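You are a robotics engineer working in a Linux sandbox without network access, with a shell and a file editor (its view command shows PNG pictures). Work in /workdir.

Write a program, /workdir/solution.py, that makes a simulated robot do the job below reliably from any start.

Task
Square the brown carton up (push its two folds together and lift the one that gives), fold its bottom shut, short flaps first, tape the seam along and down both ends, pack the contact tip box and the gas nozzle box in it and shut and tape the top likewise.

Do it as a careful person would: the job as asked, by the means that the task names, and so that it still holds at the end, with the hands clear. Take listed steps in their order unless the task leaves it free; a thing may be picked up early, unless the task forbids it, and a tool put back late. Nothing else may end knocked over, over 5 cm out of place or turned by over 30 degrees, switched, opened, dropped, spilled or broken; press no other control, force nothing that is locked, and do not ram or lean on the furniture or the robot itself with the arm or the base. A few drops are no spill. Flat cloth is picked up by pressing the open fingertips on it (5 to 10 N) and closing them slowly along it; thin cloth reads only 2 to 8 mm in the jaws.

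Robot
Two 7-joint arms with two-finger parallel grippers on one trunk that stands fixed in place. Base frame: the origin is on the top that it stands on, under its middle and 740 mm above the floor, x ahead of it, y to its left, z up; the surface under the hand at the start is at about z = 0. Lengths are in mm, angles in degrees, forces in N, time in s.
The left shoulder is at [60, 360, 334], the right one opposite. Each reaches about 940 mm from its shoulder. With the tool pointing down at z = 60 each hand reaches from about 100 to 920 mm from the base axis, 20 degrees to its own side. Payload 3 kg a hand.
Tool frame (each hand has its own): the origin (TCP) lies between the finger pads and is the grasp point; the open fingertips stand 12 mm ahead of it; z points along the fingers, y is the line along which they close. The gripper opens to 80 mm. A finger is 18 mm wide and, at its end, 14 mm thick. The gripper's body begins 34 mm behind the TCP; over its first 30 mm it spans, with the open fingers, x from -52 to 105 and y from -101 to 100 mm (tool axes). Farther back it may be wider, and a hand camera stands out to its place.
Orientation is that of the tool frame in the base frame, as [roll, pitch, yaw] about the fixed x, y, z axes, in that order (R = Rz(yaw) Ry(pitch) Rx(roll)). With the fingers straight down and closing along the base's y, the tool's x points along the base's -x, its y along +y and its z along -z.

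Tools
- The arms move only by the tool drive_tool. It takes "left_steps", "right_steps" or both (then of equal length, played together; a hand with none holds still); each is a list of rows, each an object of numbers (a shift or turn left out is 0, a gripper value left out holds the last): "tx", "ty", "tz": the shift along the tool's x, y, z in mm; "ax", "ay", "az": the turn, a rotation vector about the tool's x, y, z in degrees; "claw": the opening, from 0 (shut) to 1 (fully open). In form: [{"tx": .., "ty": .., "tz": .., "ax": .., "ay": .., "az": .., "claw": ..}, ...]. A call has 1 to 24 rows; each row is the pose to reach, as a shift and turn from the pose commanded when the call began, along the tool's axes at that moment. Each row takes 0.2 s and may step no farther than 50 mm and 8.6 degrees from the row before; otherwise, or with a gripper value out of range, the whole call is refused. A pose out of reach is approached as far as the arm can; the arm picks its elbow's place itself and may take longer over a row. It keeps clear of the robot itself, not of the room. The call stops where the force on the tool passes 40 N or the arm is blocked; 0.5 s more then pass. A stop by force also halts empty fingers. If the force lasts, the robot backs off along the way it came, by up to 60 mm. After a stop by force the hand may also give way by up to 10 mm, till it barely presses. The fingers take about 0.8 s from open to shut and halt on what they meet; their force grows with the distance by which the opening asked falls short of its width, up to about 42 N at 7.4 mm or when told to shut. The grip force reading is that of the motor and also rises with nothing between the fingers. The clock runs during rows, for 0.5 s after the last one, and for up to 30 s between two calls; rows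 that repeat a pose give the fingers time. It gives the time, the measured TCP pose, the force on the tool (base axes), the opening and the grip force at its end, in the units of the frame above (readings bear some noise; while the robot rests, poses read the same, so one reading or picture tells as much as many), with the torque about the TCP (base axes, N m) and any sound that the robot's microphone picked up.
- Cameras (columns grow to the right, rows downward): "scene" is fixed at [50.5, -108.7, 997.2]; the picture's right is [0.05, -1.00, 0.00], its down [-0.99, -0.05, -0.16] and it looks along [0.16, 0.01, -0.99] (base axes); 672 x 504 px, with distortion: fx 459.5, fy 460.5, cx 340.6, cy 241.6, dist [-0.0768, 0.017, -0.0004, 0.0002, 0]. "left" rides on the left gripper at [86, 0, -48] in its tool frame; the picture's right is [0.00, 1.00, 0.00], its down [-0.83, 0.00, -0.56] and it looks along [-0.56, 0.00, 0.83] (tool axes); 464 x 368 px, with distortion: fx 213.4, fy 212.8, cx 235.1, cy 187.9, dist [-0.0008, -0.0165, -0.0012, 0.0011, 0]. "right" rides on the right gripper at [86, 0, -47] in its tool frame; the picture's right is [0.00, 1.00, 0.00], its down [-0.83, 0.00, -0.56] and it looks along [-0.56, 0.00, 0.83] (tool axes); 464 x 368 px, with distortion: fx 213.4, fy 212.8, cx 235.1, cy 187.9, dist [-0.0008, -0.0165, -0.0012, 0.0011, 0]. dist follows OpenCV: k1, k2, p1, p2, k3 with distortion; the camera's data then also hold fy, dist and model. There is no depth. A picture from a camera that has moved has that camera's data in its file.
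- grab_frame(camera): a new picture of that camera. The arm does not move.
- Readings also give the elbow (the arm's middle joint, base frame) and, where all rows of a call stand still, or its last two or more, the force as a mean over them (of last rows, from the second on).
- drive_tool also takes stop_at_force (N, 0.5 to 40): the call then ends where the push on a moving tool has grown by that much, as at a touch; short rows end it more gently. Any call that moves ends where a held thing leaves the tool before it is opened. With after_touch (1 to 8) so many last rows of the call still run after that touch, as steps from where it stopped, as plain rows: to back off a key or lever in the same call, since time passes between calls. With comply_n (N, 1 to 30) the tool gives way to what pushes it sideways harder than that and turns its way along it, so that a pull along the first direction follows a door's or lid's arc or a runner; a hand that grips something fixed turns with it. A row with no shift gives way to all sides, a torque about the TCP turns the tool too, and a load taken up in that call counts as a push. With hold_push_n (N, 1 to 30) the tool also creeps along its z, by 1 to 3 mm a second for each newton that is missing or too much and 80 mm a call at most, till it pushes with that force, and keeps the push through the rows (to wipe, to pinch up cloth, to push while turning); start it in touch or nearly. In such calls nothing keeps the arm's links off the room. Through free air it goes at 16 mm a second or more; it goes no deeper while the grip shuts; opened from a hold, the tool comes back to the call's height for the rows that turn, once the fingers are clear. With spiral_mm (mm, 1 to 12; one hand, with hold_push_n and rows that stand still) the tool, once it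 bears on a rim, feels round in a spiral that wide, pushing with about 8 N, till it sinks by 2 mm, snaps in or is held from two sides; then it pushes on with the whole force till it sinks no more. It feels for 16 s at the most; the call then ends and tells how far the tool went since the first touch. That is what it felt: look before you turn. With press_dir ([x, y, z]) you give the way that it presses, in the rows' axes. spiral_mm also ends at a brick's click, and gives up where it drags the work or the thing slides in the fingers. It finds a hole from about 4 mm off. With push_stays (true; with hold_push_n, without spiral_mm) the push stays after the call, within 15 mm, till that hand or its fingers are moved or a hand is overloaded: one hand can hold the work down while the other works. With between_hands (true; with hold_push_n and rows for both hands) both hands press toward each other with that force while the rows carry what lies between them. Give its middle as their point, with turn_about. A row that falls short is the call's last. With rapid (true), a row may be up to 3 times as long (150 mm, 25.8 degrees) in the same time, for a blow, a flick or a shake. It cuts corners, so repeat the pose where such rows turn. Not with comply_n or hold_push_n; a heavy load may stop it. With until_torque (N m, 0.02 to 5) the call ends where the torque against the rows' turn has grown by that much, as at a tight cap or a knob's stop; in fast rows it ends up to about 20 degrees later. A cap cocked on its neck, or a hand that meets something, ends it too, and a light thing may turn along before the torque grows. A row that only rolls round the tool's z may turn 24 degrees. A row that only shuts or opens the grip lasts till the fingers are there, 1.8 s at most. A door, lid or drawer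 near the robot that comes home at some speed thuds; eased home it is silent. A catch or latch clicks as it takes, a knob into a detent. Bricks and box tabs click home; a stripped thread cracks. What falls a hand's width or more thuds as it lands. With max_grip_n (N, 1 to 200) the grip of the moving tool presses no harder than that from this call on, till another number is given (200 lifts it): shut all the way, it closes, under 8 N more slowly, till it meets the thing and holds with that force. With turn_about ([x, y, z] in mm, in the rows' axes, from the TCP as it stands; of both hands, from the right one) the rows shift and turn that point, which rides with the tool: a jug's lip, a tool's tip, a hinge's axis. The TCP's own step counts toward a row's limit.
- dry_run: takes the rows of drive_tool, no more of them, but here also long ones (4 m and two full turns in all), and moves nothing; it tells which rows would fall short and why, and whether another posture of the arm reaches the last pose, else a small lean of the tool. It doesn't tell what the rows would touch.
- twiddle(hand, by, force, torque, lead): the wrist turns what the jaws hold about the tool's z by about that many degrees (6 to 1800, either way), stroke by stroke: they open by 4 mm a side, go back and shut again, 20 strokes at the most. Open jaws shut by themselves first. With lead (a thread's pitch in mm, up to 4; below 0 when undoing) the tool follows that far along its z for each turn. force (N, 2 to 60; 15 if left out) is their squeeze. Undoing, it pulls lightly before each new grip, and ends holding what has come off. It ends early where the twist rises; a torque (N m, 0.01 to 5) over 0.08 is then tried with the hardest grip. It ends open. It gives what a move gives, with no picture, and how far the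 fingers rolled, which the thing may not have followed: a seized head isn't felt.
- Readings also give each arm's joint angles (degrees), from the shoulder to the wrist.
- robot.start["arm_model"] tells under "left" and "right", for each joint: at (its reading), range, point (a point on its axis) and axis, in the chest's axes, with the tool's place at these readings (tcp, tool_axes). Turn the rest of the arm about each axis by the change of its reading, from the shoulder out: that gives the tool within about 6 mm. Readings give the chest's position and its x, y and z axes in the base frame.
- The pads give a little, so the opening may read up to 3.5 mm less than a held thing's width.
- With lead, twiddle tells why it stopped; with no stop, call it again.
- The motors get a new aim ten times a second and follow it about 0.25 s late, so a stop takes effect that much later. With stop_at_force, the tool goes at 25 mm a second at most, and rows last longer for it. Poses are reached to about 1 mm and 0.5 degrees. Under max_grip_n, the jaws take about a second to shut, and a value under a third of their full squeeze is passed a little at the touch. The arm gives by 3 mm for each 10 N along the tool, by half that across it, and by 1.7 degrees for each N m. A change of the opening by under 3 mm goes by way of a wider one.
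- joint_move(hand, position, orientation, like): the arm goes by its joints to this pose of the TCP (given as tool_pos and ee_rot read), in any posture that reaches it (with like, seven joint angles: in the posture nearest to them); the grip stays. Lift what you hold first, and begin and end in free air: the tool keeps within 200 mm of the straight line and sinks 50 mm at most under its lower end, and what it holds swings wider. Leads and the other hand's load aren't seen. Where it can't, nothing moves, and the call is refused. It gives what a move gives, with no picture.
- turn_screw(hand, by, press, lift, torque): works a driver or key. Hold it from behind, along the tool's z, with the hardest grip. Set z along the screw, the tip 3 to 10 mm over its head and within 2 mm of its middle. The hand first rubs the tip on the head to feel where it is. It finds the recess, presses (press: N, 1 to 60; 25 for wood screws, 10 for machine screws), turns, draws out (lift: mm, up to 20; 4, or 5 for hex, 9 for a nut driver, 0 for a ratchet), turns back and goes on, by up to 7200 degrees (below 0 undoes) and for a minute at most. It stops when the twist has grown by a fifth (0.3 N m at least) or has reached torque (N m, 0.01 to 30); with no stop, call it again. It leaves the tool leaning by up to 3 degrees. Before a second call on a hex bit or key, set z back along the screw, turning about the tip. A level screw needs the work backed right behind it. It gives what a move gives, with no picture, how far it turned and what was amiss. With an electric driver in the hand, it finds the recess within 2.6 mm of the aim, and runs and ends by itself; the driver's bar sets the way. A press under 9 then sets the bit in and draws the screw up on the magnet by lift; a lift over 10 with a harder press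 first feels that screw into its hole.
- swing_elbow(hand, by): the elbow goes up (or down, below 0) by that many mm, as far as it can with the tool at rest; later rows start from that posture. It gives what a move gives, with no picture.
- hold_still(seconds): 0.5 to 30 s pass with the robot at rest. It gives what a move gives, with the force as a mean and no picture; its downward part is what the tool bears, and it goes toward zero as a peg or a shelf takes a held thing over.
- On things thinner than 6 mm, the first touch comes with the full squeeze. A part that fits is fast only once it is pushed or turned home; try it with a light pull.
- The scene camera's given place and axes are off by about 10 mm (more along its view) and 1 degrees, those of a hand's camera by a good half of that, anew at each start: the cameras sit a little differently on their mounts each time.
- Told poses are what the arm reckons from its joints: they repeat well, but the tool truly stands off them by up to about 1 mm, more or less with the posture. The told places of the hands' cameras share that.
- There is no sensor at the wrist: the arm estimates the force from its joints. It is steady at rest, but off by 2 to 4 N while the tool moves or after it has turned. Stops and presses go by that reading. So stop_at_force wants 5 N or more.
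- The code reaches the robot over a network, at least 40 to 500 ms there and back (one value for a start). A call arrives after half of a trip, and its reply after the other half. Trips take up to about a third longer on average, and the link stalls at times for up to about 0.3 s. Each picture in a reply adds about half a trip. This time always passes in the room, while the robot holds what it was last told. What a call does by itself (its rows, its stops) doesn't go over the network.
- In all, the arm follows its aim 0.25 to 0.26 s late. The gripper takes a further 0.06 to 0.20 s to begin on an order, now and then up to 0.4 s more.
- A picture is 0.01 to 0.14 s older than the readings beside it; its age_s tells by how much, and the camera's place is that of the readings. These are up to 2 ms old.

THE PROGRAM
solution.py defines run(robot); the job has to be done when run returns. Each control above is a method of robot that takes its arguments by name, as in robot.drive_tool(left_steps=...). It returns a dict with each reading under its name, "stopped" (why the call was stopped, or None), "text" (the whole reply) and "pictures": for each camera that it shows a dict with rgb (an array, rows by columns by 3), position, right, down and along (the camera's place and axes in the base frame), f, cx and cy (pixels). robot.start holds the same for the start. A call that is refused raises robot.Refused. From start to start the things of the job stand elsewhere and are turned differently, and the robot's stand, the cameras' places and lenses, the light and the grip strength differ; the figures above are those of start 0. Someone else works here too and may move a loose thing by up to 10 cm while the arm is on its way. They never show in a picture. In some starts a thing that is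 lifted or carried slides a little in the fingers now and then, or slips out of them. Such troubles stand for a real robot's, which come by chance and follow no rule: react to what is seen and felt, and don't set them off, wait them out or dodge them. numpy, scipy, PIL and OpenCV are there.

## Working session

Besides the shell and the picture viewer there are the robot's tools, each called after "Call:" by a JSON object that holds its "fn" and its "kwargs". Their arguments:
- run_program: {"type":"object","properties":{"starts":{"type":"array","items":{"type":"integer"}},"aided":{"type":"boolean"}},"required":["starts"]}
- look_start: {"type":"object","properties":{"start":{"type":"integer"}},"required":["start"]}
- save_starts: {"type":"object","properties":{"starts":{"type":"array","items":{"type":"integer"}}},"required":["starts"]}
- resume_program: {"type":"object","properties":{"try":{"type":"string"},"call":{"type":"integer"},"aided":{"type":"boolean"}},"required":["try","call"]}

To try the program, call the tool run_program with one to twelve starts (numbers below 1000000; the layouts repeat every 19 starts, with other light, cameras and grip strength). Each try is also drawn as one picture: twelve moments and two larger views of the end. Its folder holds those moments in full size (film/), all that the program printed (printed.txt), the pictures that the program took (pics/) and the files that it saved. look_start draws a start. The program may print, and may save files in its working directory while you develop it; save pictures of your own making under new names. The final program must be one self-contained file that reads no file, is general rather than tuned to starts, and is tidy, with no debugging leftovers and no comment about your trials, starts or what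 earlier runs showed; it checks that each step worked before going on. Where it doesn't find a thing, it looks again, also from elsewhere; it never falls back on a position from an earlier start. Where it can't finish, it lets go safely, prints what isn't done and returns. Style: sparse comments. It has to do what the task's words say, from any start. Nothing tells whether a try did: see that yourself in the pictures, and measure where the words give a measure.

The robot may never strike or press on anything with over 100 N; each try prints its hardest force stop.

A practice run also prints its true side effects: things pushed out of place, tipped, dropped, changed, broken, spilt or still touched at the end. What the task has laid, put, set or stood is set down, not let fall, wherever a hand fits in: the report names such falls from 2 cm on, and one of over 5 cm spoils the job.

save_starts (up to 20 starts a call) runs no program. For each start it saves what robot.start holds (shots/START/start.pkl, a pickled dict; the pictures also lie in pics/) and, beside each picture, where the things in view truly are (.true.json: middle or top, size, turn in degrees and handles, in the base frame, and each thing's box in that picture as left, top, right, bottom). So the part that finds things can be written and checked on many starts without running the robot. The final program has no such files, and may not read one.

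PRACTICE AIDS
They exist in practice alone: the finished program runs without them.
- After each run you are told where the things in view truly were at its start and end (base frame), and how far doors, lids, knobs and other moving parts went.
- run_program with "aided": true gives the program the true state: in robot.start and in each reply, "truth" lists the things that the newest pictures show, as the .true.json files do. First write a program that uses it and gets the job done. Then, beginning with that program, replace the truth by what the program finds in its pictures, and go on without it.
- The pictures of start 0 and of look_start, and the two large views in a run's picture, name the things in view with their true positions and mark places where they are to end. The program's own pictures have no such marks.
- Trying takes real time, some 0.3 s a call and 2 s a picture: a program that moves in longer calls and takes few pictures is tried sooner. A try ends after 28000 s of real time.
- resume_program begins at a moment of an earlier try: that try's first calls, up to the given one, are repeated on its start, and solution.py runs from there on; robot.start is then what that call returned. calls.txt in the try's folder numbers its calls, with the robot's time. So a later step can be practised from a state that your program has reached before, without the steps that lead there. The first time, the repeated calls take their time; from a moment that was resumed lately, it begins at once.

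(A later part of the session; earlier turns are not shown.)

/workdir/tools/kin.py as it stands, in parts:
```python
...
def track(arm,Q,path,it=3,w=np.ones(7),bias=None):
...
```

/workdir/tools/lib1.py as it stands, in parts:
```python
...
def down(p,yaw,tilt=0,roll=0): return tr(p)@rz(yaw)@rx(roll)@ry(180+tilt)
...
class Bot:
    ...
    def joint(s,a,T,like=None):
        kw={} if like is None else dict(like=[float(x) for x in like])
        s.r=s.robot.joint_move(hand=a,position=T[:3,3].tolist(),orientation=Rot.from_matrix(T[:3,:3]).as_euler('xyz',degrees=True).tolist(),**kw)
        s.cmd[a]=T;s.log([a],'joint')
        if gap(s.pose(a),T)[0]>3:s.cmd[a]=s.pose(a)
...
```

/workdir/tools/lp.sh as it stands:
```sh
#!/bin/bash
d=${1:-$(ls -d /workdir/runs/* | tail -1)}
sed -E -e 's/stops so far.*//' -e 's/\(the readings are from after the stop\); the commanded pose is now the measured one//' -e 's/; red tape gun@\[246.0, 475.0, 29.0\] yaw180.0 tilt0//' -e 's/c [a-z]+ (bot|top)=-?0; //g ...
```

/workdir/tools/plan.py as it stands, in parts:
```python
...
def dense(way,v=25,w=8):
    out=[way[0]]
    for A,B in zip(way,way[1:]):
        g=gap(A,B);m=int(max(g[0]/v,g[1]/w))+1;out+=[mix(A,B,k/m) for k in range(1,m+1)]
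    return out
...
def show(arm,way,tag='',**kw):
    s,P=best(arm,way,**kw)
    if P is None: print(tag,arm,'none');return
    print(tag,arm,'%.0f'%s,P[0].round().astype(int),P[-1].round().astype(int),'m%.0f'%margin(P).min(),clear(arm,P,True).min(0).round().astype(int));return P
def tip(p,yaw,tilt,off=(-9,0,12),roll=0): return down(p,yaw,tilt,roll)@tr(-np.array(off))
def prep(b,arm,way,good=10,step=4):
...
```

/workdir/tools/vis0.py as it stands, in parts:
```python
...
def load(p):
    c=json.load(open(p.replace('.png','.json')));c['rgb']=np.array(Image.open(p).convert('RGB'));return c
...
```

```bash
cd /workdir; tools/lp.sh | sed 's/ w79.9//' | tail -n +7
```

```text
32.8  l p[338.9 169.3 136.5] err[0.1 0.7 1. ] 0.3d F[0.3 4.2 3.7] M[-0.09, -0.02, -0.12] q[106 -36 -79 160 -60  52 -19] 
32.8  r p[ 292.8 -117.8   14.7] err[-1.  -1.7 -0.4] 0.7d F[-0.1 -8.8 -0.7] M[0.35, 0.05, -0.19] q[  45   21    7  149  130    7 -159] 
36.0  l p[335.9 146.  154.3] err[0.7 0.5 0.9] 0.1d F[0.4 2.5 4.8] M[0.01, -0.1, -0.38] q[109 -37 -76 158 -57  54 -18] 
36.0  r p[302.3 -61.6  25.9] err[-0.3 -1.1 -0.1] 0.3d F[-3.3 -8.3 -4.5] M[0.75, -0.11, -0.13] q[  45   19    2  152  138   30 -170] 
   T: c left wall=106; c@[324, 63, 13] yaw81.0 tilt7
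38.1  l p[333.4 129.5 150.9] err[ 0.6 -0.7  1.8] 0.3d F[0.6 1.2 7.6] M[-0.14, -0.11, -0.09] q[114 -35 -78 157 -55  52 -16] 
38.1  r p[299.8 -76.3  28.4] err[-0.2  0.  -0.6] 0.3d F[-0.6 -4.5 -4.9] M[0.48, 0.04, 0.05] q[  45   17    2  154  137   31 -171] 
   T: c left wall=110; c@[324, 62, 7] yaw81.0 tilt3
41.5  r p[297.3 -93.5 201.2] err[-0.2 -0.9 -0.8] 0.3d F[-0.6 -7.3 -1.9] M[0.48, -0.09, 0.15] q[ 24 -23  27 162  16  40 -45] 
   T: c left wall=135; c@[325, 63, 59] yaw81.0 tilt35
43.9  r p[ 278.6 -210.8  201.9] err[-0.1  0.4 -0.1] 0.4d F[ 2.7 -3.5  0.5] M[0.42, 0.49, 0.06] q[ -7 -59  54 174  51  63 -83] 
45.5  l p[328.5  99.5 143.3] err[ 0.4 -1.   2.2] 0.4d F[ 1.6 -2.5  5.6] M[0.03, -0.02, -0.21] q[123 -31 -84 154 -54  50 -14] 
   T: c left wall=116; c@[323, 51, 2] yaw82.0 tilt0
47.5  l p[323.7  70.5 121.3] err[ 0.5  0.4 -0.3] 0.3d F[0.4 1.7 2.9] M[-0.12, 0.03, -0.18] q[139 -29 -96 150 -52  46 -11] 
   T: c left wall=133; c@[323, 56, 2] yaw82.0 tilt0
49.5  l p[322.5  55.4 116.5] err[ 4.2 16.2 31.9] 1.8d F[-0.3  0.   2.3] M[-0.06, 0.04, -0.12] q[144 -28 -99 149 -54  44  -8] stopped in row 4 (left hand): the force on the tool passed its limit at 60 N  
   T: c left wall=135; c right top=2; c@[324, 47, 2] yaw82.0 tilt0
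51.1  l p[324.4  52.2 116.3] err[ 8.2 26.8 65.2] 1.9d F[0.3 0.1 6.3] M[0.04, 0.15, -0.26] q[ 146  -27 -100  148  -54   44   -8] stopped in row 3 (left hand): the force on the tool passed its limit at 52 N  
   T: c left wall=135; c right top=2; c@[325, 43, 2] yaw82.0 tilt0
   T: c left wall=135; c right top=2; c@[325, 43, 2] yaw82.0 tilt0
53.2  l p[323.7  46.9 116.6] err[ 5.4  7.7 22. ] 1.9d F[1.1 0.1 6. ] M[0.14, 0.06, -0.01] q[ 147  -28 -101  148  -53   45   -7] stopped in row 3 (left hand): the force on the tool passed its limit at 47 N  
   T: c left wall=135; c right top=2; c@[324, 38, 2] yaw81.0 tilt0
55.1  l p[323.6  71.  137.3] err[ 0.4  0.9 -1. ] 0.3d F[ 0.3 -2.   1.8] M[0.34, -0.03, -0.3] q[133 -28 -89 151 -50  47 -13]  
   T: c left wall=122; c right top=2; c@[322, 37, 2] yaw81.0 tilt0
57.6  l p[329.9 111.9 168.7] err[ 0.1  0.2 -0.4] 0.1d F[-0.5 -1.2  0.7] M[0.13, 0.07, -0.17] q[114 -34 -75 155 -51  55 -17]  
   T: c left wall=91; c right top=2; c@[321, 31, 2] yaw81.0 tilt0
60.1  l p[337.6 159.8 183.3] err[ 0.3  0.8 -0.8] 0.1d F[-1.6 -1.9  0.7] M[0.23, -0.07, -0.25] q[101 -42 -68 159 -54  60 -21]  
   T: c left wall=91; c right top=2; c@[321, 31, 2] yaw81.0 tilt0
71.1 wait l p[337.5 159.4 183.2] err[ 0.2  0.4 -0.9] 0.1d F[-1.7 -1.4  0.8] M[0.21, -0.11, -0.29] q[101 -42 -68 158 -54  60 -21]  
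71.1 wait r p[ 279.  -211.1  202.2] err[0.3 0.1 0.2] 0.4d F[ 1.6 -3.3  0.4] M[0.33, 0.4, 0.13] q[ -7 -59  54 174  51  63 -83]  
   T: c left wall=91; c right top=2; c@[321, 31, 2] yaw81.0 tilt0
```

```bash
cd /workdir
cat > /tmp/t.py <<'E'
import sys; sys.path.insert(0,'/workdir/tools')
from plan import *
C=tr(321,31,0)@rz(81)
def Fp(ph,t,r=38,lift=0):
    a=np.radians(ph);h=2+lift
    return C@tip([0,-45.5-r*np.cos(a)-h*np.sin(a),146-r*np.sin(a)+h*np.cos(a)],-90,t,off=(0,0,12))
way=[Fp(0,10,lift=30),Fp(0,10),Fp(45,30),Fp(90,50),Fp(135,72)]
show('left',way);show('right',way)
P=track('left',np.array([101,-42,-68,158,-54,60,-21.]),dense([C@tip([120,0,170],180,8)]+way))[0];print(P[::4].round())
E
python3 /tmp/t.py
```

```text
 left 34 [-32  23  76 132 -21  53  50] [-12  62  55 102  -4  99  47] m37 [290 364 335 282 207 124]
 right 35 [-16  18  62 130 -10  48  62] [-14  61  55 107   7  83  52] m38 [266 382 315 282 209 124]
[[ 102.  -41.  -69.  158.  -54.   60.  -21.]
 [ 114.  -29.  -76.  149.  -40.   56.    1.]
 [ 130.  -19.  -89.  140.  -24.   52.   21.]
 [ 151.  -18. -108.  133.  -15.   51.   46.]
 [ 161.  -33. -119.  125.  -18.   60.   46.]
 [ 167.  -49. -125.  111.  -10.   82.   44.]]
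```

```bash
cd /workdir; cat > solution.py <<'E'
import sys; sys.path.insert(0,'/workdir/tools')
from plan import *
def run(robot):
    b=Bot(robot)
    C=tr(321,31,0)@rz(81)
    def Fp(ph,t,r=38,lift=0):
        a=np.radians(ph);h=2+lift+9*abs(np.sin(np.radians(ph-t)))
        return C@tip([0,-45.5-r*np.cos(a)-h*np.sin(a),146-r*np.sin(a)+h*np.cos(a)],-90,t,off=(0,0,12))
    b.go(right=down([250,-420,250],30,20),v=30)
    b.joint('left',Fp(0,10,lift=50),like=[40,20,0,132,0,53,30])
    b.go(left=[Fp(0,10),Fp(20,20),Fp(45,30)],v=8);b.pic('scene')
    b.go(left=[Fp(45,30,lift=15),Fp(0,10,lift=15)],v=15);b.pic('scene')
    b.go(left=[Fp(0,10),Fp(20,20),Fp(45,30),Fp(70,40),Fp(90,50)],v=8);b.pic('scene')
    b.go(left=[Fp(90,50,lift=10),Fp(45,30,lift=15),Fp(0,10,lift=15)],v=15);b.pic('scene')
E
```

```text
(no output)
```

Call:
{"fn": "resume_program", "kwargs": {"try": "017_start7", "call": 31, "aided": true}}

```text
start 7: the program ran to its end; ended at 69 s after 10 calls; force stops 6, the hardest at 60 N; side effects: carton back bottom is still touched; picture: runs/018_start7/film.png
truly, at the start (base frame, mm): contact tip box middle [154.0, -220.0, 14.0], turned 167.0 degrees; brown carton inside top [196.0, 168.0, 74.0], turned 21.0 degrees; gas nozzle box middle [101.0, -29.0, 18.0], turned -88.0 degrees; red tape gun middle [246.0, 475.0, 29.0], turned 180.0 degrees; brown carton back top flap middle [283.0, 331.0, 11.0], turned to 0.0 degrees (shut 90.0, open 0.0); brown carton back wall middle [312.0, 255.0, 11.0], turned to 178.0 degrees (shut 90.0, open 0.0); brown carton front top flap middle [152.0, 280.0, 2.0], turned to 0.0 degrees (shut 90.0, open 0.0); brown carton right bottom flap middle [368.0, 194.0, 4.0], turned to -0.0 degrees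 (shut 90.0, open 0.0); brown carton left top flap middle [126.0, 266.0, 8.0], turned to 0.0 degrees (shut 90.0, open 0.0); brown carton back bottom flap middle [342.0, 180.0, 11.0], turned to 0.0 degrees (shut 90.0, open 0.0); brown carton left wall middle [154.0, 194.0, 8.0], turned to 2.0 degrees (shut 90.0, open 0.0)
truly, at the end (base frame, mm): brown carton middle [347.0, -25.0, 2.0], turned 86.0 degrees; contact tip box middle [154.0, -220.0, 14.0], turned 167.0 degrees; gas nozzle box middle [101.0, -29.0, 18.0], turned -88.0 degrees; brown carton back bottom flap middle [424.0, -32.0, 129.0], turned to 28.1 degrees (shut 90.0, open 0.0); brown carton back wall middle [347.0, -28.0, 145.0], turned to 88.9 degrees (shut 90.0, open 0.0); brown carton right bottom flap middle [430.0, 71.0, 73.0], turned to -1.3 degrees (shut 90.0, open 0.0); brown carton right wall middle [353.0, 75.0, 74.0], turned to 91.1 degrees (shut 90.0, open 0.0); brown carton back top flap middle [266.0, -23.0, 145.0], turned to 0.0 degrees (shut 90.0, open 0.0); brown carton front bottom flap middle [428.0, -30.0, 3.0], turned to 1.3 degrees (shut 90.0, open 0.0); brown carton left bottom flap middle [418.0, -133.0, 74.0], turned to -0.0 degrees (shut 90.0, open 0.0); brown carton left wall middle [340.0, -128.0, 74.0], turned to 91.1 degrees (shut 90.0, open 0.0); brown carton front top flap middle [266.0, -20.0, 2.0], turned to 0.2 degrees (shut 90.0, open 0.0); brown carton left top flap middle [263.0, -123.0, 74.0], turned to -0.0 degrees (shut 90.0, open 0.0); orange spatter blanket middle [155.0, -589.0, 23.0], its own corners [[173.0, -600.0, 1.0], [203.0, -456.0, 27.0], [159.0, -579.0, 67.0], [81.0, -745.0, 6.0]], 24% lying open
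truly, parts that move: brown carton back top flap turns from 90 (shut) to 0 (open) degrees: 0 at the start, 0 to 0 on the way, 0 at the end; brown carton back wall turns from 90 (shut) to 0 (open) degrees: 178 at the start, 45 to 178 on the way, 88.9 at the end; brown carton front top flap turns from 90 (shut) to 0 (open) degrees: 0 at the start, 0 to 0.2 on the way, 0.2 at the end; brown carton right bottom flap turns from 90 (shut) to 0 (open) degrees: -0 at the start, -1.3 to 0.3 on the way, -1.3 at the end; brown carton left top flap turns from 90 (shut) to 0 (open) degrees: 0 at the start, 0 to 0 on the way, -0 at the end; brown carton back bottom flap turns from 90 (shut) to 0 (open) degrees: 0 at the start, 0 to 28.1 on the way, 28.1 at the end; brown carton left wall turns from 90 (shut) to 0 (open) degrees: 2 at the start, 2 to 135 on the way, 91.1 at the end; brown carton front bottom flap turns from 90 (shut) to 0 (open) degrees: 0.1 at the start, 0.1 to 1.4 on the way, 1.3 at the end
55.3  r p[ 257.2 -370.3  238.6] err[  7.2  49.7 -11.4] 13.3d F[ 2.4 -2.   0.6] M[0.24, 0.36, 0.0] w79.9 q[-44 -82  55 173  40  90 -80]  stops so far:3, the hardest at 60 N
59.0 joint l p[405.9  17.2 211.8] err[ 0.4 -0.4  0.4] 0.1d F[-1.4  1.8 -0.4] M[-0.24, -0.11, -0.01] w79.9 q[ 51   4  -8 132   8  53  29]  stops so far:3, the hardest at 60 N
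62.3  l p[410.6  13.2 157.7] err[ 9.2 -5.1 25.1] 4.9d F[ 2.1 -0.9  3.8] M[0.22, 0.04, -0.13] w79.9 q[ 46  17  -6 122  18  64  20] stopped in row 11 (left hand): the force on the tool passed its limit at 51 N (the readings are from after the stop); the commanded pose is now the measured one stops so far:4, the hardest at 60 N
   T: c back bot=15; c back top=0; c back wall=88; c front bot=1; c front top=0; c inside@[388.0, -27.0, 73.0] yaw86.0; c left bot=-0; c left top=-0; c left wall=92; c right bot=0; c right wall=92; c@[349.0, -25.0, 2.0] yaw86.0 tilt0
64.2  l p[404.1  18.  174.7] err[-1.4  0.4 -1.7] 0.6d F[-0.4  0.8 -3.1] M[-0.05, 0.09, -0.09] w79.9 q[ 49   7  -6 134   9  48  28]  stops so far:4, the hardest at 60 N
   T: c back bot=9; c back top=0; c back wall=89; c front bot=1; c front top=0; c inside@[388.0, -27.0, 74.0] yaw86.0; c left bot=-0; c left top=-0; c left wall=91; c right bot=0; c right wall=91; c@[349.0, -25.0, 2.0] yaw86.0 tilt0
66.7  l p[410.1  14.  157.8] err[27.4 -7.2 42.1] 25.9d F[2.  0.5 4. ] M[0.22, 0.0, -0.08] w79.9 q[ 45  16  -5 123  17  62  20] stopped in row 7 (left hand): the force on the tool passed its limit at 49 N (the readings are from after the stop); the commanded pose is now the measured one stops so far:5, the hardest at 60 N
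   T: c back bot=14; c back top=0; c back wall=89; c front bot=1; c front top=0; c inside@[387.0, -27.0, 74.0] yaw86.0; c left bot=-0; c left top=-0; c left wall=91; c right bot=-1; c right wall=91; c@[348.0, -25.0, 2.0] yaw86.0 tilt0
68.5  l p[411.4  12.9 154.5] err[  5.9  -4.7 -21.9] 27.5d F[0.9 2.1 4.9] M[0.1, 0.1, -0.06] w79.9 q[ 41  23  -4 114  21  77  16] stopped in row 4 (left hand): the force on the tool passed its limit at 50 N (the readings are from after the stop); the commanded pose is now the measured one stops so far:6, the hardest at 60 N
   T: c back bot=28; c back top=0; c back wall=89; c front bot=1; c front top=0; c inside@[386.0, -27.0, 73.0] yaw86.0; c left bot=-0; c left top=-0; c left wall=91; c right bot=-1; c right wall=91; c@[347.0, -25.0, 2.0] yaw86.0 tilt0
```

```bash
cd /workdir; tools/lp.sh | sed 's/ w79.9//'
```

```text
55.3  r p[ 257.2 -370.3  238.6] err[  7.2  49.7 -11.4] 13.3d F[ 2.4 -2.   0.6] M[0.24, 0.36, 0] q[-44 -82  55 173  40  90 -80]  
59.0 joint l p[405.9  17.2 211.8] err[ 0.4 -0.4  0.4] 0.1d F[-1.4  1.8 -0.4] M[-0.24, -0.11, -0.01] q[ 51   4  -8 132   8  53  29]  
62.3  l p[410.6  13.2 157.7] err[ 9.2 -5.1 25.1] 4.9d F[ 2.1 -0.9  3.8] M[0.22, 0.04, -0.13] q[ 46  17  -6 122  18  64  20] stopped in row 11 (left hand): the force on the tool passed its limit at 51 N  
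   T: c back bot=15; c front bot=1; c left wall=92; c@[349, -25, 2] yaw86.0 tilt0
64.2  l p[404.1  18.  174.7] err[-1.4  0.4 -1.7] 0.6d F[-0.4  0.8 -3.1] M[-0.05, 0.09, -0.09] q[ 49   7  -6 134   9  48  28]  
   T: c back bot=9; c front bot=1; c left wall=91; c@[349, -25, 2] yaw86.0 tilt0
66.7  l p[410.1  14.  157.8] err[27.4 -7.2 42.1] 25.9d F[2.  0.5 4. ] M[0.22, 0, -0.08] q[ 45  16  -5 123  17  62  20] stopped in row 7 (left hand): the force on the tool passed its limit at 49 N  
   T: c back bot=14; c front bot=1; c left wall=91; c right bot=-1; c@[348, -25, 2] yaw86.0 tilt0
68.5  l p[411.4  12.9 154.5] err[  5.9  -4.7 -21.9] 27.5d F[0.9 2.1 4.9] M[0.1, 0.1, -0.06] q[ 41  23  -4 114  21  77  16] stopped in row 4 (left hand): the force on the tool passed its limit at 50 N  
   T: c back bot=28; c front bot=1; c left wall=91; c right bot=-1; c@[347, -25, 2] yaw86.0 tilt0
```

```bash
cd /workdir; tail -3 runs/017_start7/calls.txt; sed -i 's/    b.go(right=down(\[250,-420,250\],30,20),v=30)/    b.joint("right",down([420,-400,250],0),like=[0,-5,0,150,0,30,0])/' solution.py
```

```text
38 60.3 s grab_frame
39 71.1 s hold_still
40 71.4 s grab_frame
```

Call:
{"fn": "resume_program", "kwargs": {"try": "017_start7", "call": 40, "aided": true}}

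```text
start 7: the program ran to its end; ended at 88 s after 10 calls; force stops 1, the hardest at 47 N; side effects: none; picture: runs/019_start7/film.png
truly, at the start (base frame, mm): contact tip box middle [154.0, -220.0, 14.0], turned 167.0 degrees; brown carton inside top [196.0, 168.0, 74.0], turned 21.0 degrees; gas nozzle box middle [101.0, -29.0, 18.0], turned -88.0 degrees; red tape gun middle [246.0, 475.0, 29.0], turned 180.0 degrees; brown carton back top flap middle [283.0, 331.0, 11.0], turned to 0.0 degrees (shut 90.0, open 0.0); brown carton back wall middle [312.0, 255.0, 11.0], turned to 178.0 degrees (shut 90.0, open 0.0); brown carton front top flap middle [152.0, 280.0, 2.0], turned to 0.0 degrees (shut 90.0, open 0.0); brown carton right bottom flap middle [368.0, 194.0, 4.0], turned to -0.0 degrees (shut 90.0, open 0.0); brown carton left top flap middle [126.0, 266.0, 8.0], turned to 0.0 degrees (shut 90.0, open 0.0); brown carton back bottom flap middle [342.0, 180.0, 11.0], turned to 0.0 degrees (shut 90.0, open 0.0); brown carton left wall middle [154.0, 194.0, 8.0], turned to 2.0 degrees (shut 90.0, open 0.0)
truly, at the end (base frame, mm): brown carton middle [298.0, 35.0, 2.0], turned 81.0 degrees; contact tip box middle [154.0, -220.0, 14.0], turned 167.0 degrees; brown carton inside top [337.0, 29.0, 74.0], turned 81.0 degrees; gas nozzle box middle [101.0, -29.0, 18.0], turned -88.0 degrees; brown carton back bottom flap middle [375.0, 22.0, 130.0], turned to 25.3 degrees (shut 90.0, open 0.0); brown carton back wall middle [298.0, 35.0, 145.0], turned to 90.0 degrees (shut 90.0, open 0.0); brown carton left bottom flap middle [359.0, -78.0, 74.0], turned to -0.0 degrees (shut 90.0, open 0.0); brown carton right bottom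 flap middle [391.0, 123.0, 74.0], turned to -0.0 degrees (shut 90.0, open 0.0); brown carton front bottom flap middle [379.0, 22.0, 3.0], turned to 1.2 degrees (shut 90.0, open 0.0); brown carton left wall middle [282.0, -66.0, 74.0], turned to 90.0 degrees (shut 90.0, open 0.0); brown carton right wall middle [314.0, 135.0, 74.0], turned to 90.0 degrees (shut 90.0, open 0.0); brown carton back top flap middle [218.0, 48.0, 145.0], turned to 0.1 degrees (shut 90.0, open 0.0); brown carton right top flap middle [238.0, 147.0, 74.0], turned to 1.5 degrees (shut 90.0, open 0.0); brown carton left top flap middle [206.0, -53.0, 74.0], turned to -0.0 degrees (shut 90.0, open 0.0); brown carton front top flap middle [218.0, 48.0, 2.0], turned to 0.3 degrees (shut 90.0, open 0.0); orange spatter blanket middle [155.0, -589.0, 23.0], its own corners [[173.0, -600.0, 1.0], [203.0, -456.0, 27.0], [159.0, -579.0, 67.0], [81.0, -745.0, 6.0]], 24% lying open
truly, parts that move: brown carton back top flap turns from 90 (shut) to 0 (open) degrees: 0 at the start, 0 to 0.1 on the way, 0.1 at the end; brown carton back wall turns from 90 (shut) to 0 (open) degrees: 178 at the start, 45 to 178 on the way, 90 at the end; brown carton front top flap turns from 90 (shut) to 0 (open) degrees: 0 at the start, 0 to 0.3 on the way, 0.3 at the end; brown carton right bottom flap turns from 90 (shut) to 0 (open) degrees: -0 at the start, -0 to -0 on the way, -0 at the end; brown carton left top flap turns from 90 (shut) to 0 (open) degrees: 0 at the start, 0 to 0 on the way, -0 at the end; brown carton back bottom flap turns from 90 (shut) to 0 (open) degrees: 0 at the start, 0 to 50.3 on the way, 25.3 at the end; brown carton left wall turns from 90 (shut) to 0 (open) degrees: 2 at the start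, 2 to 135 on the way, 90 at the end; brown carton right wall turns from 90 (shut) to 0 (open) degrees: 135 at the start, 90 to 135 on the way, 90 at the end
74.3 joint r p[ 420.  -400.4  250. ] err[ 0.  -0.4  0. ] 0.2d F[ 0.4 -0.5  0.7] M[0.13, 0.05, 0.02] w79.9 q[ -4 -26  -3 158  -2  48  -5]  stops so far:3, the hardest at 60 N
77.0 joint l p[405.1  17.2 211.1] err[-0.4 -0.4 -0.3] 0.3d F[-1.6  0.3 -1. ] M[-0.12, -0.16, -0.09] w79.9 q[ 57   4 -14 132   8  53  29]  stops so far:3, the hardest at 60 N
79.9  l p[403.5  17.3 138. ] err[ 2.1 -1.   5.4] 0.3d F[ 2.7 -0.3 11. ] M[-0.06, 0.18, -0.13] w79.9 q[ 51  21 -12 120  20  68  18]  stops so far:3, the hardest at 60 N
   T: c back bot=31; c back top=0; c back wall=89; c front bot=1; c front top=0; c inside@[359.0, 25.0, 73.0] yaw81.0; c left bot=-0; c left top=-0; c left wall=91; c right bot=-0; c right top=2; c right wall=91; c@[320.0, 31.0, 2.0] yaw81.0 tilt0
81.8  l p[405.1  17.5 176.1] err[-0.4 -0.1 -0.3] 0.2d F[-0.7  0.9 -1.3] M[-0.31, -0.04, -0.09] w79.9 q[ 56   7 -12 133  10  48  27]  stops so far:3, the hardest at 60 N
   T: c back bot=13; c back top=0; c back wall=90; c front bot=1; c front top=0; c inside@[358.0, 25.0, 74.0] yaw81.0; c left bot=-0; c left top=-0; c left wall=90; c right bot=-0; c right top=2; c right wall=90; c@[319.0, 32.0, 2.0] yaw81.0 tilt0
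85.0  l p[384.3  21.  118.5] err[ 1.6 -0.2  2.8] 0.4d F[1.8 1.3 4.4] M[0.0, 0.14, 0.0] w79.9 q[ 46  32 -10 108  25  88  14]  stops so far:3, the hardest at 60 N
   T: c back bot=50; c back top=0; c back wall=90; c front bot=2; c front top=0; c inside@[338.0, 29.0, 73.0] yaw81.0; c left bot=-0; c left top=-0; c left wall=90; c right bot=-0; c right top=2; c right wall=90; c@[299.0, 35.0, 2.0] yaw81.0 tilt0
87.4  l p[405.7  17.6 176.5] err[ 0.2 -0.   0.1] 0.1d F[-0.2  0.4 -2.4] M[-0.1, 0.01, -0.1] w79.9 q[ 56   7 -13 133  10  48  27]  stops so far:3, the hardest at 60 N
   T: c back bot=25; c back top=0; c back wall=90; c front bot=1; c front top=0; c inside@[337.0, 29.0, 74.0] yaw81.0; c left bot=-0; c left top=-0; c left wall=90; c right bot=-0; c right top=2; c right wall=90; c@[298.0, 35.0, 2.0] yaw81.0 tilt0
```

```bash
cd /workdir; tools/lp.sh | sed 's/ w79.9//'
```

```text
74.3 joint r p[ 420.  -400.4  250. ] err[ 0.  -0.4  0. ] 0.2d F[ 0.4 -0.5  0.7] M[0.13, 0.05, 0.02] q[ -4 -26  -3 158  -2  48  -5]  
77.0 joint l p[405.1  17.2 211.1] err[-0.4 -0.4 -0.3] 0.3d F[-1.6  0.3 -1. ] M[-0.12, -0.16, -0.09] q[ 57   4 -14 132   8  53  29]  
79.9  l p[403.5  17.3 138. ] err[ 2.1 -1.   5.4] 0.3d F[ 2.7 -0.3 11. ] M[-0.06, 0.18, -0.13] q[ 51  21 -12 120  20  68  18]  
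   T: c back bot=31; c front bot=1; c left wall=91; c right top=2; c@[320, 31, 2] yaw81.0 tilt0
81.8  l p[405.1  17.5 176.1] err[-0.4 -0.1 -0.3] 0.2d F[-0.7  0.9 -1.3] M[-0.31, -0.04, -0.09] q[ 56   7 -12 133  10  48  27]  
   T: c back bot=13; c front bot=1; c left wall=90; c right top=2; c@[319, 32, 2] yaw81.0 tilt0
85.0  l p[384.3  21.  118.5] err[ 1.6 -0.2  2.8] 0.4d F[1.8 1.3 4.4] M[0, 0.14, 0] q[ 46  32 -10 108  25  88  14]  
   T: c back bot=50; c front bot=2; c left wall=90; c right top=2; c@[299, 35, 2] yaw81.0 tilt0
87.4  l p[405.7  17.6 176.5] err[ 0.2 -0.   0.1] 0.1d F[-0.2  0.4 -2.4] M[-0.1, 0.01, -0.1] q[ 56   7 -13 133  10  48  27]  
   T: c back bot=25; c front bot=1; c left wall=90; c right top=2; c@[298, 35, 2] yaw81.0 tilt0
```

```bash
cd /workdir
cat > solution.py <<'E'
import sys; sys.path.insert(0,'/workdir/tools')
from plan import *
def run(robot):
    b=Bot(robot)
    C=tr(298,35,0)@rz(81)
    def Fp(ph,t,r=38,lift=0):
        a=np.radians(ph);h=2+lift+9*abs(np.sin(np.radians(ph-t)))
        return C@tip([70,-45.5-r*np.cos(a)-h*np.sin(a),146-r*np.sin(a)+h*np.cos(a)],-90,t,off=(0,0,12))
    H=lambda z:C@down([-88,0,z+12],0)
    b.go(left=Fp(0,10,lift=30),claw={'left':0},v=20)
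    prep(b,'right',[H(200),H(140)],good=6)
    b.go(right=H(150),claw={'right':50},v=20);b.go(right=H(141),v=3);b.pic('scene')
    b.go(left=[Fp(0,10),Fp(20,20),Fp(45,30),Fp(70,40),Fp(90,50)],v=8);b.pic('scene')
    b.go(left=[Fp(90,50,lift=10),Fp(45,30,lift=15),Fp(20,20,lift=15)],v=15);b.pic('scene')
    b.go(left=[Fp(45,30),Fp(70,40),Fp(90,50)],v=8)
    for ph,t in((100,55),(110,60),(120,66),(130,72),(140,76)):
        ok=b.go(left=Fp(ph,t),v=4);b.pic('scene')
        if not ok:break
    b.go(left=[Fp(110,60,lift=5),Fp(90,50,lift=10),Fp(45,30,lift=15)],v=15);b.pic('scene')
E
```

```text
(no output)
```

Call:
{"fn": "resume_program", "kwargs": {"try": "019_start7", "call": 50, "aided": true}}

```text
start 7: the program ran to its end; ended at 113 s after 22 calls; force stops 1, the hardest at 55 N; side effects: carton back is still touched; picture: runs/020_start7/film.png
truly, at the start (base frame, mm): contact tip box middle [154.0, -220.0, 14.0], turned 167.0 degrees; brown carton inside top [196.0, 168.0, 74.0], turned 21.0 degrees; gas nozzle box middle [101.0, -29.0, 18.0], turned -88.0 degrees; red tape gun middle [246.0, 475.0, 29.0], turned 180.0 degrees; brown carton back top flap middle [283.0, 331.0, 11.0], turned to 0.0 degrees (shut 90.0, open 0.0); brown carton back wall middle [312.0, 255.0, 11.0], turned to 178.0 degrees (shut 90.0, open 0.0); brown carton front top flap middle [152.0, 280.0, 2.0], turned to 0.0 degrees (shut 90.0, open 0.0); brown carton right bottom flap middle [368.0, 194.0, 4.0], turned to -0.0 degrees (shut 90.0, open 0.0); brown carton left top flap middle [126.0, 266.0, 8.0], turned to 0.0 degrees (shut 90.0, open 0.0); brown carton back bottom flap middle [342.0, 180.0, 11.0], turned to 0.0 degrees (shut 90.0, open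 0.0); brown carton left wall middle [154.0, 194.0, 8.0], turned to 2.0 degrees (shut 90.0, open 0.0)
truly, at the end (base frame, mm): brown carton middle [256.0, 20.0, 2.0], turned 100.0 degrees; contact tip box middle [154.0, -220.0, 14.0], turned 167.0 degrees; gas nozzle box middle [101.0, -29.0, 18.0], turned -88.0 degrees; brown carton back wall middle [256.0, 21.0, 145.0], turned to 90.6 degrees (shut 90.0, open 0.0); brown carton back bottom flap middle [331.0, 34.0, 128.0], turned to 30.0 degrees (shut 90.0, open 0.0); brown carton left wall middle [273.0, -80.0, 74.0], turned to 89.4 degrees (shut 90.0, open 0.0); brown carton left bottom flap middle [349.0, -67.0, 74.0], turned to -0.0 degrees (shut 90.0, open 0.0); brown carton right bottom flap middle [314.0, 135.0, 73.0], turned to -1.2 degrees (shut 90.0, open 0.0); brown carton back top flap middle [175.0, 7.0, 145.0], turned to 0.1 degrees (shut 90.0, open 0.0); brown carton left top flap middle [197.0, -93.0, 74.0], turned to -0.0 degrees (shut 90.0, open 0.0); brown carton front bottom flap middle [336.0, 34.0, 3.0], turned to 1.3 degrees (shut 90.0, open 0.0); brown carton right wall middle [238.0, 121.0, 74.0], turned to 89.4 degrees (shut 90.0, open 0.0); brown carton front top flap middle [176.0, 6.0, 2.0], turned to 0.3 degrees (shut 90.0, open 0.0); brown carton right top flap middle [162.0, 107.0, 74.0], turned to 1.4 degrees (shut 90.0, open 0.0); red tape gun middle [246.0, 475.0, 29.0], turned 180.0 degrees
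truly, parts that move: brown carton back top flap turns from 90 (shut) to 0 (open) degrees: 0 at the start, 0 to 0.1 on the way, 0.1 at the end; brown carton back wall turns from 90 (shut) to 0 (open) degrees: 178 at the start, 88.8 to 178 on the way, 90.6 at the end; brown carton front top flap turns from 90 (shut) to 0 (open) degrees: 0 at the start, 0 to 0.3 on the way, 0.3 at the end; brown carton right bottom flap turns from 90 (shut) to 0 (open) degrees: -0 at the start, -2.6 to 0.3 on the way, -1.2 at the end; brown carton left top flap turns from 90 (shut) to 0 (open) degrees: 0 at the start, 0 to 0 on the way, -0 at the end; brown carton back bottom flap turns from 90 (shut) to 0 (open) degrees: 0 at the start, 0 to 59.8 on the way, 30 at the end; brown carton left wall turns from 90 (shut) to 0 (open) degrees: 2 at the start, 2 to 91.2 on the way, 89.4 at the end; brown carton right wall turns from 90 (shut) to 0 (open) degrees: 90.9 at the start, 89.2 to 91.2 on the way, 89.4 at the end
.5] 0.6d F[2.3 1.6 3.3] M[-0.13, 0.2, 0.1] w0.0 q[ 44  28 -13 118  23  89   8]  stops so far:4, the hardest at 60 N
   T: c back bot=55; c back top=0; c back wall=91; c front bot=1; c front top=0; c left bot=-0; c left top=-0; c left wall=89; c right bot=-1; c right top=1; c right wall=89; c@[278.0, 32.0, 2.0] yaw88.0 tilt0; red tape gun@[246.0, 475.0, 29.0] yaw180.0 tilt0
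105.3  l p[360.2  96.3 113.8] err[0.6 0.2 0.6] 0.7d F[1.4 2.7 1.6] M[-0.16, 0.24, 0.18] w0.0 q[ 43  31 -13 116  24  94   8]  stops so far:4, the hardest at 60 N
   T: c back bot=54; c back top=0; c back wall=91; c front bot=1; c front top=0; c left bot=-0; c left top=-0; c left wall=89; c right bot=-1; c right top=1; c right wall=89; c@[273.0, 29.0, 2.0] yaw91.0 tilt0; red tape gun@[246.0, 475.0, 29.0] yaw180.0 tilt0
106.8  l p[354.9  97.2 113.6] err[1.  0.2 0.3] 0.5d F[2.5 3.8 0.9] M[-0.18, 0.25, 0.17] w0.0 q[ 42  34 -12 113  24 100   7]  stops so far:4, the hardest at 60 N
   T: c back bot=53; c back top=0; c back wall=90; c front bot=1; c front top=0; c left bot=-0; c left top=-0; c left wall=90; c right bot=-1; c right top=1; c right wall=90; c@[268.0, 27.0, 2.0] yaw93.0 tilt0; red tape gun@[246.0, 475.0, 29.0] yaw180.0 tilt0
108.3  l p[348.9  98.3 113.9] err[ 0.6  0.4 -0.5] 0.5d F[ 2.4  3.3 -0.8] M[0.12, 0.29, 0.24] w0.0 q[ 42  38 -12 110  26 105   7]  stops so far:4, the hardest at 60 N
   T: c back bot=51; c back top=0; c back wall=91; c front bot=1; c front top=0; c left bot=-0; c left top=-0; c left wall=89; c right bot=-1; c right top=1; c right wall=89; c@[262.0, 23.0, 2.0] yaw97.0 tilt0; red tape gun@[246.0, 475.0, 29.0] yaw180.0 tilt0
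109.8  l p[343.1  98.6 115.9] err[ 0.1 -0.1 -0.8] 0.6d F[ 2.   4.5 -1.5] M[-0.02, 0.24, 0.37] w0.0 q[ 41  40 -12 108  26 109   7]  stops so far:4, the hardest at 60 N
   T: c back bot=47; c back top=0; c back wall=91; c front bot=1; c front top=0; c left bot=-0; c left top=-0; c left wall=89; c right bot=-1; c right top=1; c right wall=89; c@[256.0, 20.0, 2.0] yaw100.0 tilt0; red tape gun@[246.0, 475.0, 29.0] yaw180.0 tilt0
112.4  l p[398.8  89.8 142.5] err[-1.1  0.1 -0.7] 0.3d F[-0.3  1.1 -2.1] M[-0.09, 0.08, -0.1] w0.0 q[ 50  14 -16 130  18  66  13]  stops so far:4, the hardest at 60 N
   T: c back bot=30; c back top=0; c back wall=91; c front bot=1; c front top=0; c left bot=-0; c left top=-0; c left wall=89; c right bot=-1; c right top=1; c right wall=89; c@[256.0, 20.0, 2.0] yaw100.0 tilt0; red tape gun@[246.0, 475.0, 29.0] yaw180.0 tilt0
```

```bash
cd /workdir; tools/lp.sh | sed 's/ w79.9//'
```

```text
89.4  l p[393.   91.2 191.4] err[-0.5  0.5  0. ] 0.3d F[-0.8 -1.1 -1.4] M[0, -0.08, -0.08] w0.0 q[ 52  -3 -15 144   5  48  25]  
92.1  r p[284.9 -51.  211.8] err[ 0.7  0.9 -0.2] 0.5d F[ 0.8 -4.8  0.2] M[0.61, 0.17, 0.06] q[ 39 -18  16 157   7  40 -32]  
93.6  r p[285.9 -50.9 162.1] err[1.7 1.  0.1] 0.2d F[ 0.7 -3.9  1.1] M[0.34, 0.11, 0.01] w50.0 q[ 38 -10  17 159   6  30 -31]  
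95.0  r p[286.3 -49.8 159.7] err[2.1 2.1 6.7] 0.4d F[-1.9 -2.4 15.5] M[0.23, 0.26, -0.02] w50.0 q[ 38  -9  17 159   6  29 -31]  
   T: c back bot=25; c front bot=1; c left wall=89; c right top=2; c@[298, 35, 2] yaw81.0 tilt0
98.5  l p[380.6  93.1 127.2] err[ 9.9 -1.3 11.5] 2.5d F[13.9  3.  27.2] M[0.49, -0.77, -0.01] w0.0 q[ 47  24 -16 120  22  84  10]  
   T: c back bot=60; c front bot=1; c left wall=90; c right top=2; c@[297, 35, 2] yaw82.0 tilt0
99.9  l p[381.   92.4 127.6] err[-18.    2.5 -32.7] 27.8d F[0.  2.6 0.2] M[-0.24, 0.12, 0.1] w13.9 q[ 47  24 -15 120  21  84  10] stopped in row 2 (left hand): the force on the tool passed its limit at 55 N  
   T: c back bot=45; c front bot=1; c left wall=90; c right bot=-1; c right top=1; c@[288, 35, 2] yaw83.0 tilt0
102.6  l p[371.6  94.1 116.6] err[ 0.9 -0.3  0.9] 0.5d F[2.4 1.5 3.1] M[-0.26, 0.37, 0.03] w0.0 q[ 46  26 -14 120  23  84   8]  
103.8  l p[365.9  95.9 114.5] err[0.7 0.7 0.5] 0.6d F[2.3 1.6 3.3] M[-0.13, 0.2, 0.1] w0.0 q[ 44  28 -13 118  23  89   8]  
   T: c back bot=55; c front bot=1; c left wall=89; c right bot=-1; c right top=1; c@[278, 32, 2] yaw88.0 tilt0
105.3  l p[360.2  96.3 113.8] err[0.6 0.2 0.6] 0.7d F[1.4 2.7 1.6] M[-0.16, 0.24, 0.18] w0.0 q[ 43  31 -13 116  24  94   8]  
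   T: c back bot=54; c front bot=1; c left wall=89; c right bot=-1; c right top=1; c@[273, 29, 2] yaw91.0 tilt0
106.8  l p[354.9  97.2 113.6] err[1.  0.2 0.3] 0.5d F[2.5 3.8 0.9] M[-0.18, 0.25, 0.17] w0.0 q[ 42  34 -12 113  24 100   7]  
   T: c back bot=53; c front bot=1; c left wall=90; c right bot=-1; c right top=1; c@[268, 27, 2] yaw93.0 tilt0
108.3  l p[348.9  98.3 113.9] err[ 0.6  0.4 -0.5] 0.5d F[ 2.4  3.3 -0.8] M[0.12, 0.29, 0.24] w0.0 q[ 42  38 -12 110  26 105   7]  
   T: c back bot=51; c front bot=1; c left wall=89; c right bot=-1; c right top=1; c@[262, 23, 2] yaw97.0 tilt0
109.8  l p[343.1  98.6 115.9] err[ 0.1 -0.1 -0.8] 0.6d F[ 2.   4.5 -1.5] M[-0.02, 0.24, 0.37] w0.0 q[ 41  40 -12 108  26 109   7]  
   T: c back bot=47; c front bot=1; c left wall=89; c right bot=-1; c right top=1; c@[256, 20, 2] yaw100.0 tilt0
112.4  l p[398.8  89.8 142.5] err[-1.1  0.1 -0.7] 0.3d F[-0.3  1.1 -2.1] M[-0.09, 0.08, -0.1] w0.0 q[ 50  14 -16 130  18  66  13]  
   T: c back bot=30; c front bot=1; c left wall=89; c right bot=-1; c right top=1; c@[256, 20, 2] yaw100.0 tilt0
```

```bash
cd /workdir
python3 - <<'E'
import json,glob
for s in range(19):
    T={}
    for f in glob.glob(f'shots/{s}/pics/*.true.json'):
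        for t in json.load(open(f))['things']: T[t['name']]=t
    o=[]
    for n,t in T.items():
        if 'carton' in n and n!='brown carton':continue
        c=t.get('centre',t.get('top'))
        o.append(f"{n[:14]}({c[0]:.0f},{c[1]:.0f}) {t.get('yaw',0):.0f}")
    print(s,'; '.join(sorted(o)))
print([t for t in json.load(open('shots/0/pics/000_scene.true.json'))['things'] if 'carton' not in t['name']])
E
```

```text
0 contact tip bo(228,131) -118; gas nozzle box(312,36) 96; leaflet(545,-143) -84; red tape gun(150,-508) -9
1 brown carton(248,112) 87; contact tip bo(249,-139) 136; gas nozzle box(96,-111) 31
2 contact tip bo(312,47) 60; drive roller b(695,300) -90; gas nozzle box(349,-90) -96; leaflet(572,-322) -98; red tape gun(134,-580) -11
3 brown carton(200,170) 64; contact tip bo(307,-217) 133; gas nozzle box(134,-209) -84; red tape gun(245,492) 174
4 brown carton(121,173) 62; contact tip bo(37,-188) -147; gas nozzle box(270,-17) -16; red tape gun(110,537) 165
5 brown carton(318,220) 111; contact tip bo(371,-207) 156; gas nozzle box(309,28) -4; red tape gun(285,554) 176
6 contact tip bo(120,59) 112; gas nozzle box(283,-13) -110; leaflet(556,-264) -79; red tape gun(144,-545) 13
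7 contact tip bo(154,-220) 167; gas nozzle box(101,-29) -88; red tape gun(246,475) 180
8 contact tip bo(357,13) 70; gas nozzle box(130,36) 38; leaflet(555,-158) -104; red tape gun(139,-520) 3
9 brown carton(265,150) 90; contact tip bo(382,-134) -35; gas nozzle box(102,-154) -19
10 brown carton(265,150) 90; contact tip bo(321,-71) 16; gas nozzle box(297,-202) -71
11 contact tip bo(373,-3) 147; gas nozzle box(274,-155) -123; red tape gun(258,488) -178
12 contact tip bo(378,-155) 23; gas nozzle box(146,-80) -98; red tape gun(246,475) 180
13 brown carton(291,247) 155; contact tip bo(359,-116) -52; gas nozzle box(276,11) 128; red tape gun(322,507) 170
14 brown carton(265,150) 90; contact tip bo(320,-85) -31; gas nozzle box(245,-174) 23
15 brown carton(238,172) 117; contact tip bo(378,-6) -32; gas nozzle box(153,-47) 148; red tape gun(235,488) 178
16 brown carton(163,-166) -85; contact tip bo(147,63) -116; gas nozzle box(271,117) -178; leaflet(555,-249) -86; red tape gun(125,-587) -10
17 brown carton(353,46) 163; contact tip bo(297,-134) -72; gas nozzle box(420,-169) 137; red tape gun(308,404) 161
18 brown carton(242,131) 94; contact tip bo(171,-107) 162; gas nozzle box(314,-93) 44; red tape gun(317,462) 166
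[{'name': 'contact tip box', 'centre': [228.0, 131.0, 14.0], 'size': [70.0, 45.0, 28.0], 'yaw': -118.0, 'tilt': 0, 'foot_top_z': [0.0, 28.0], 'box': [207, 212, 248, 247]}, {'name': 'gas nozzle box', 'centre': [312.0, 36.0, 18.0], 'size': [90.0, 35.0, 35.0], 'yaw': 96.0, 'tilt': 0, 'foot_top_z': [0.0, 35.0], 'box': [252, 182, 296, 204]}, {'name': 'leaflet', 'centre': [545.0, -143.0, 128.0], 'size': [420.0, 188.0, 257.0], 'yaw': -84.0, 'tilt': 0, 'foot_top_z': [0.0, 257.0], 'box': [247, 4, 483, 143]}, {'name': 'red tape gun', 'centre': [150.0, -508.0, 29.0], 'size': [307.0, 125.0, 58.0], 'yaw': -9.0, 'tilt': 0, 'foot_top_z': [0.0, 58.0], 'handles': [[55.0, -511.0, 29.0]], 'box': [495, 211, 568, 289]}]
```

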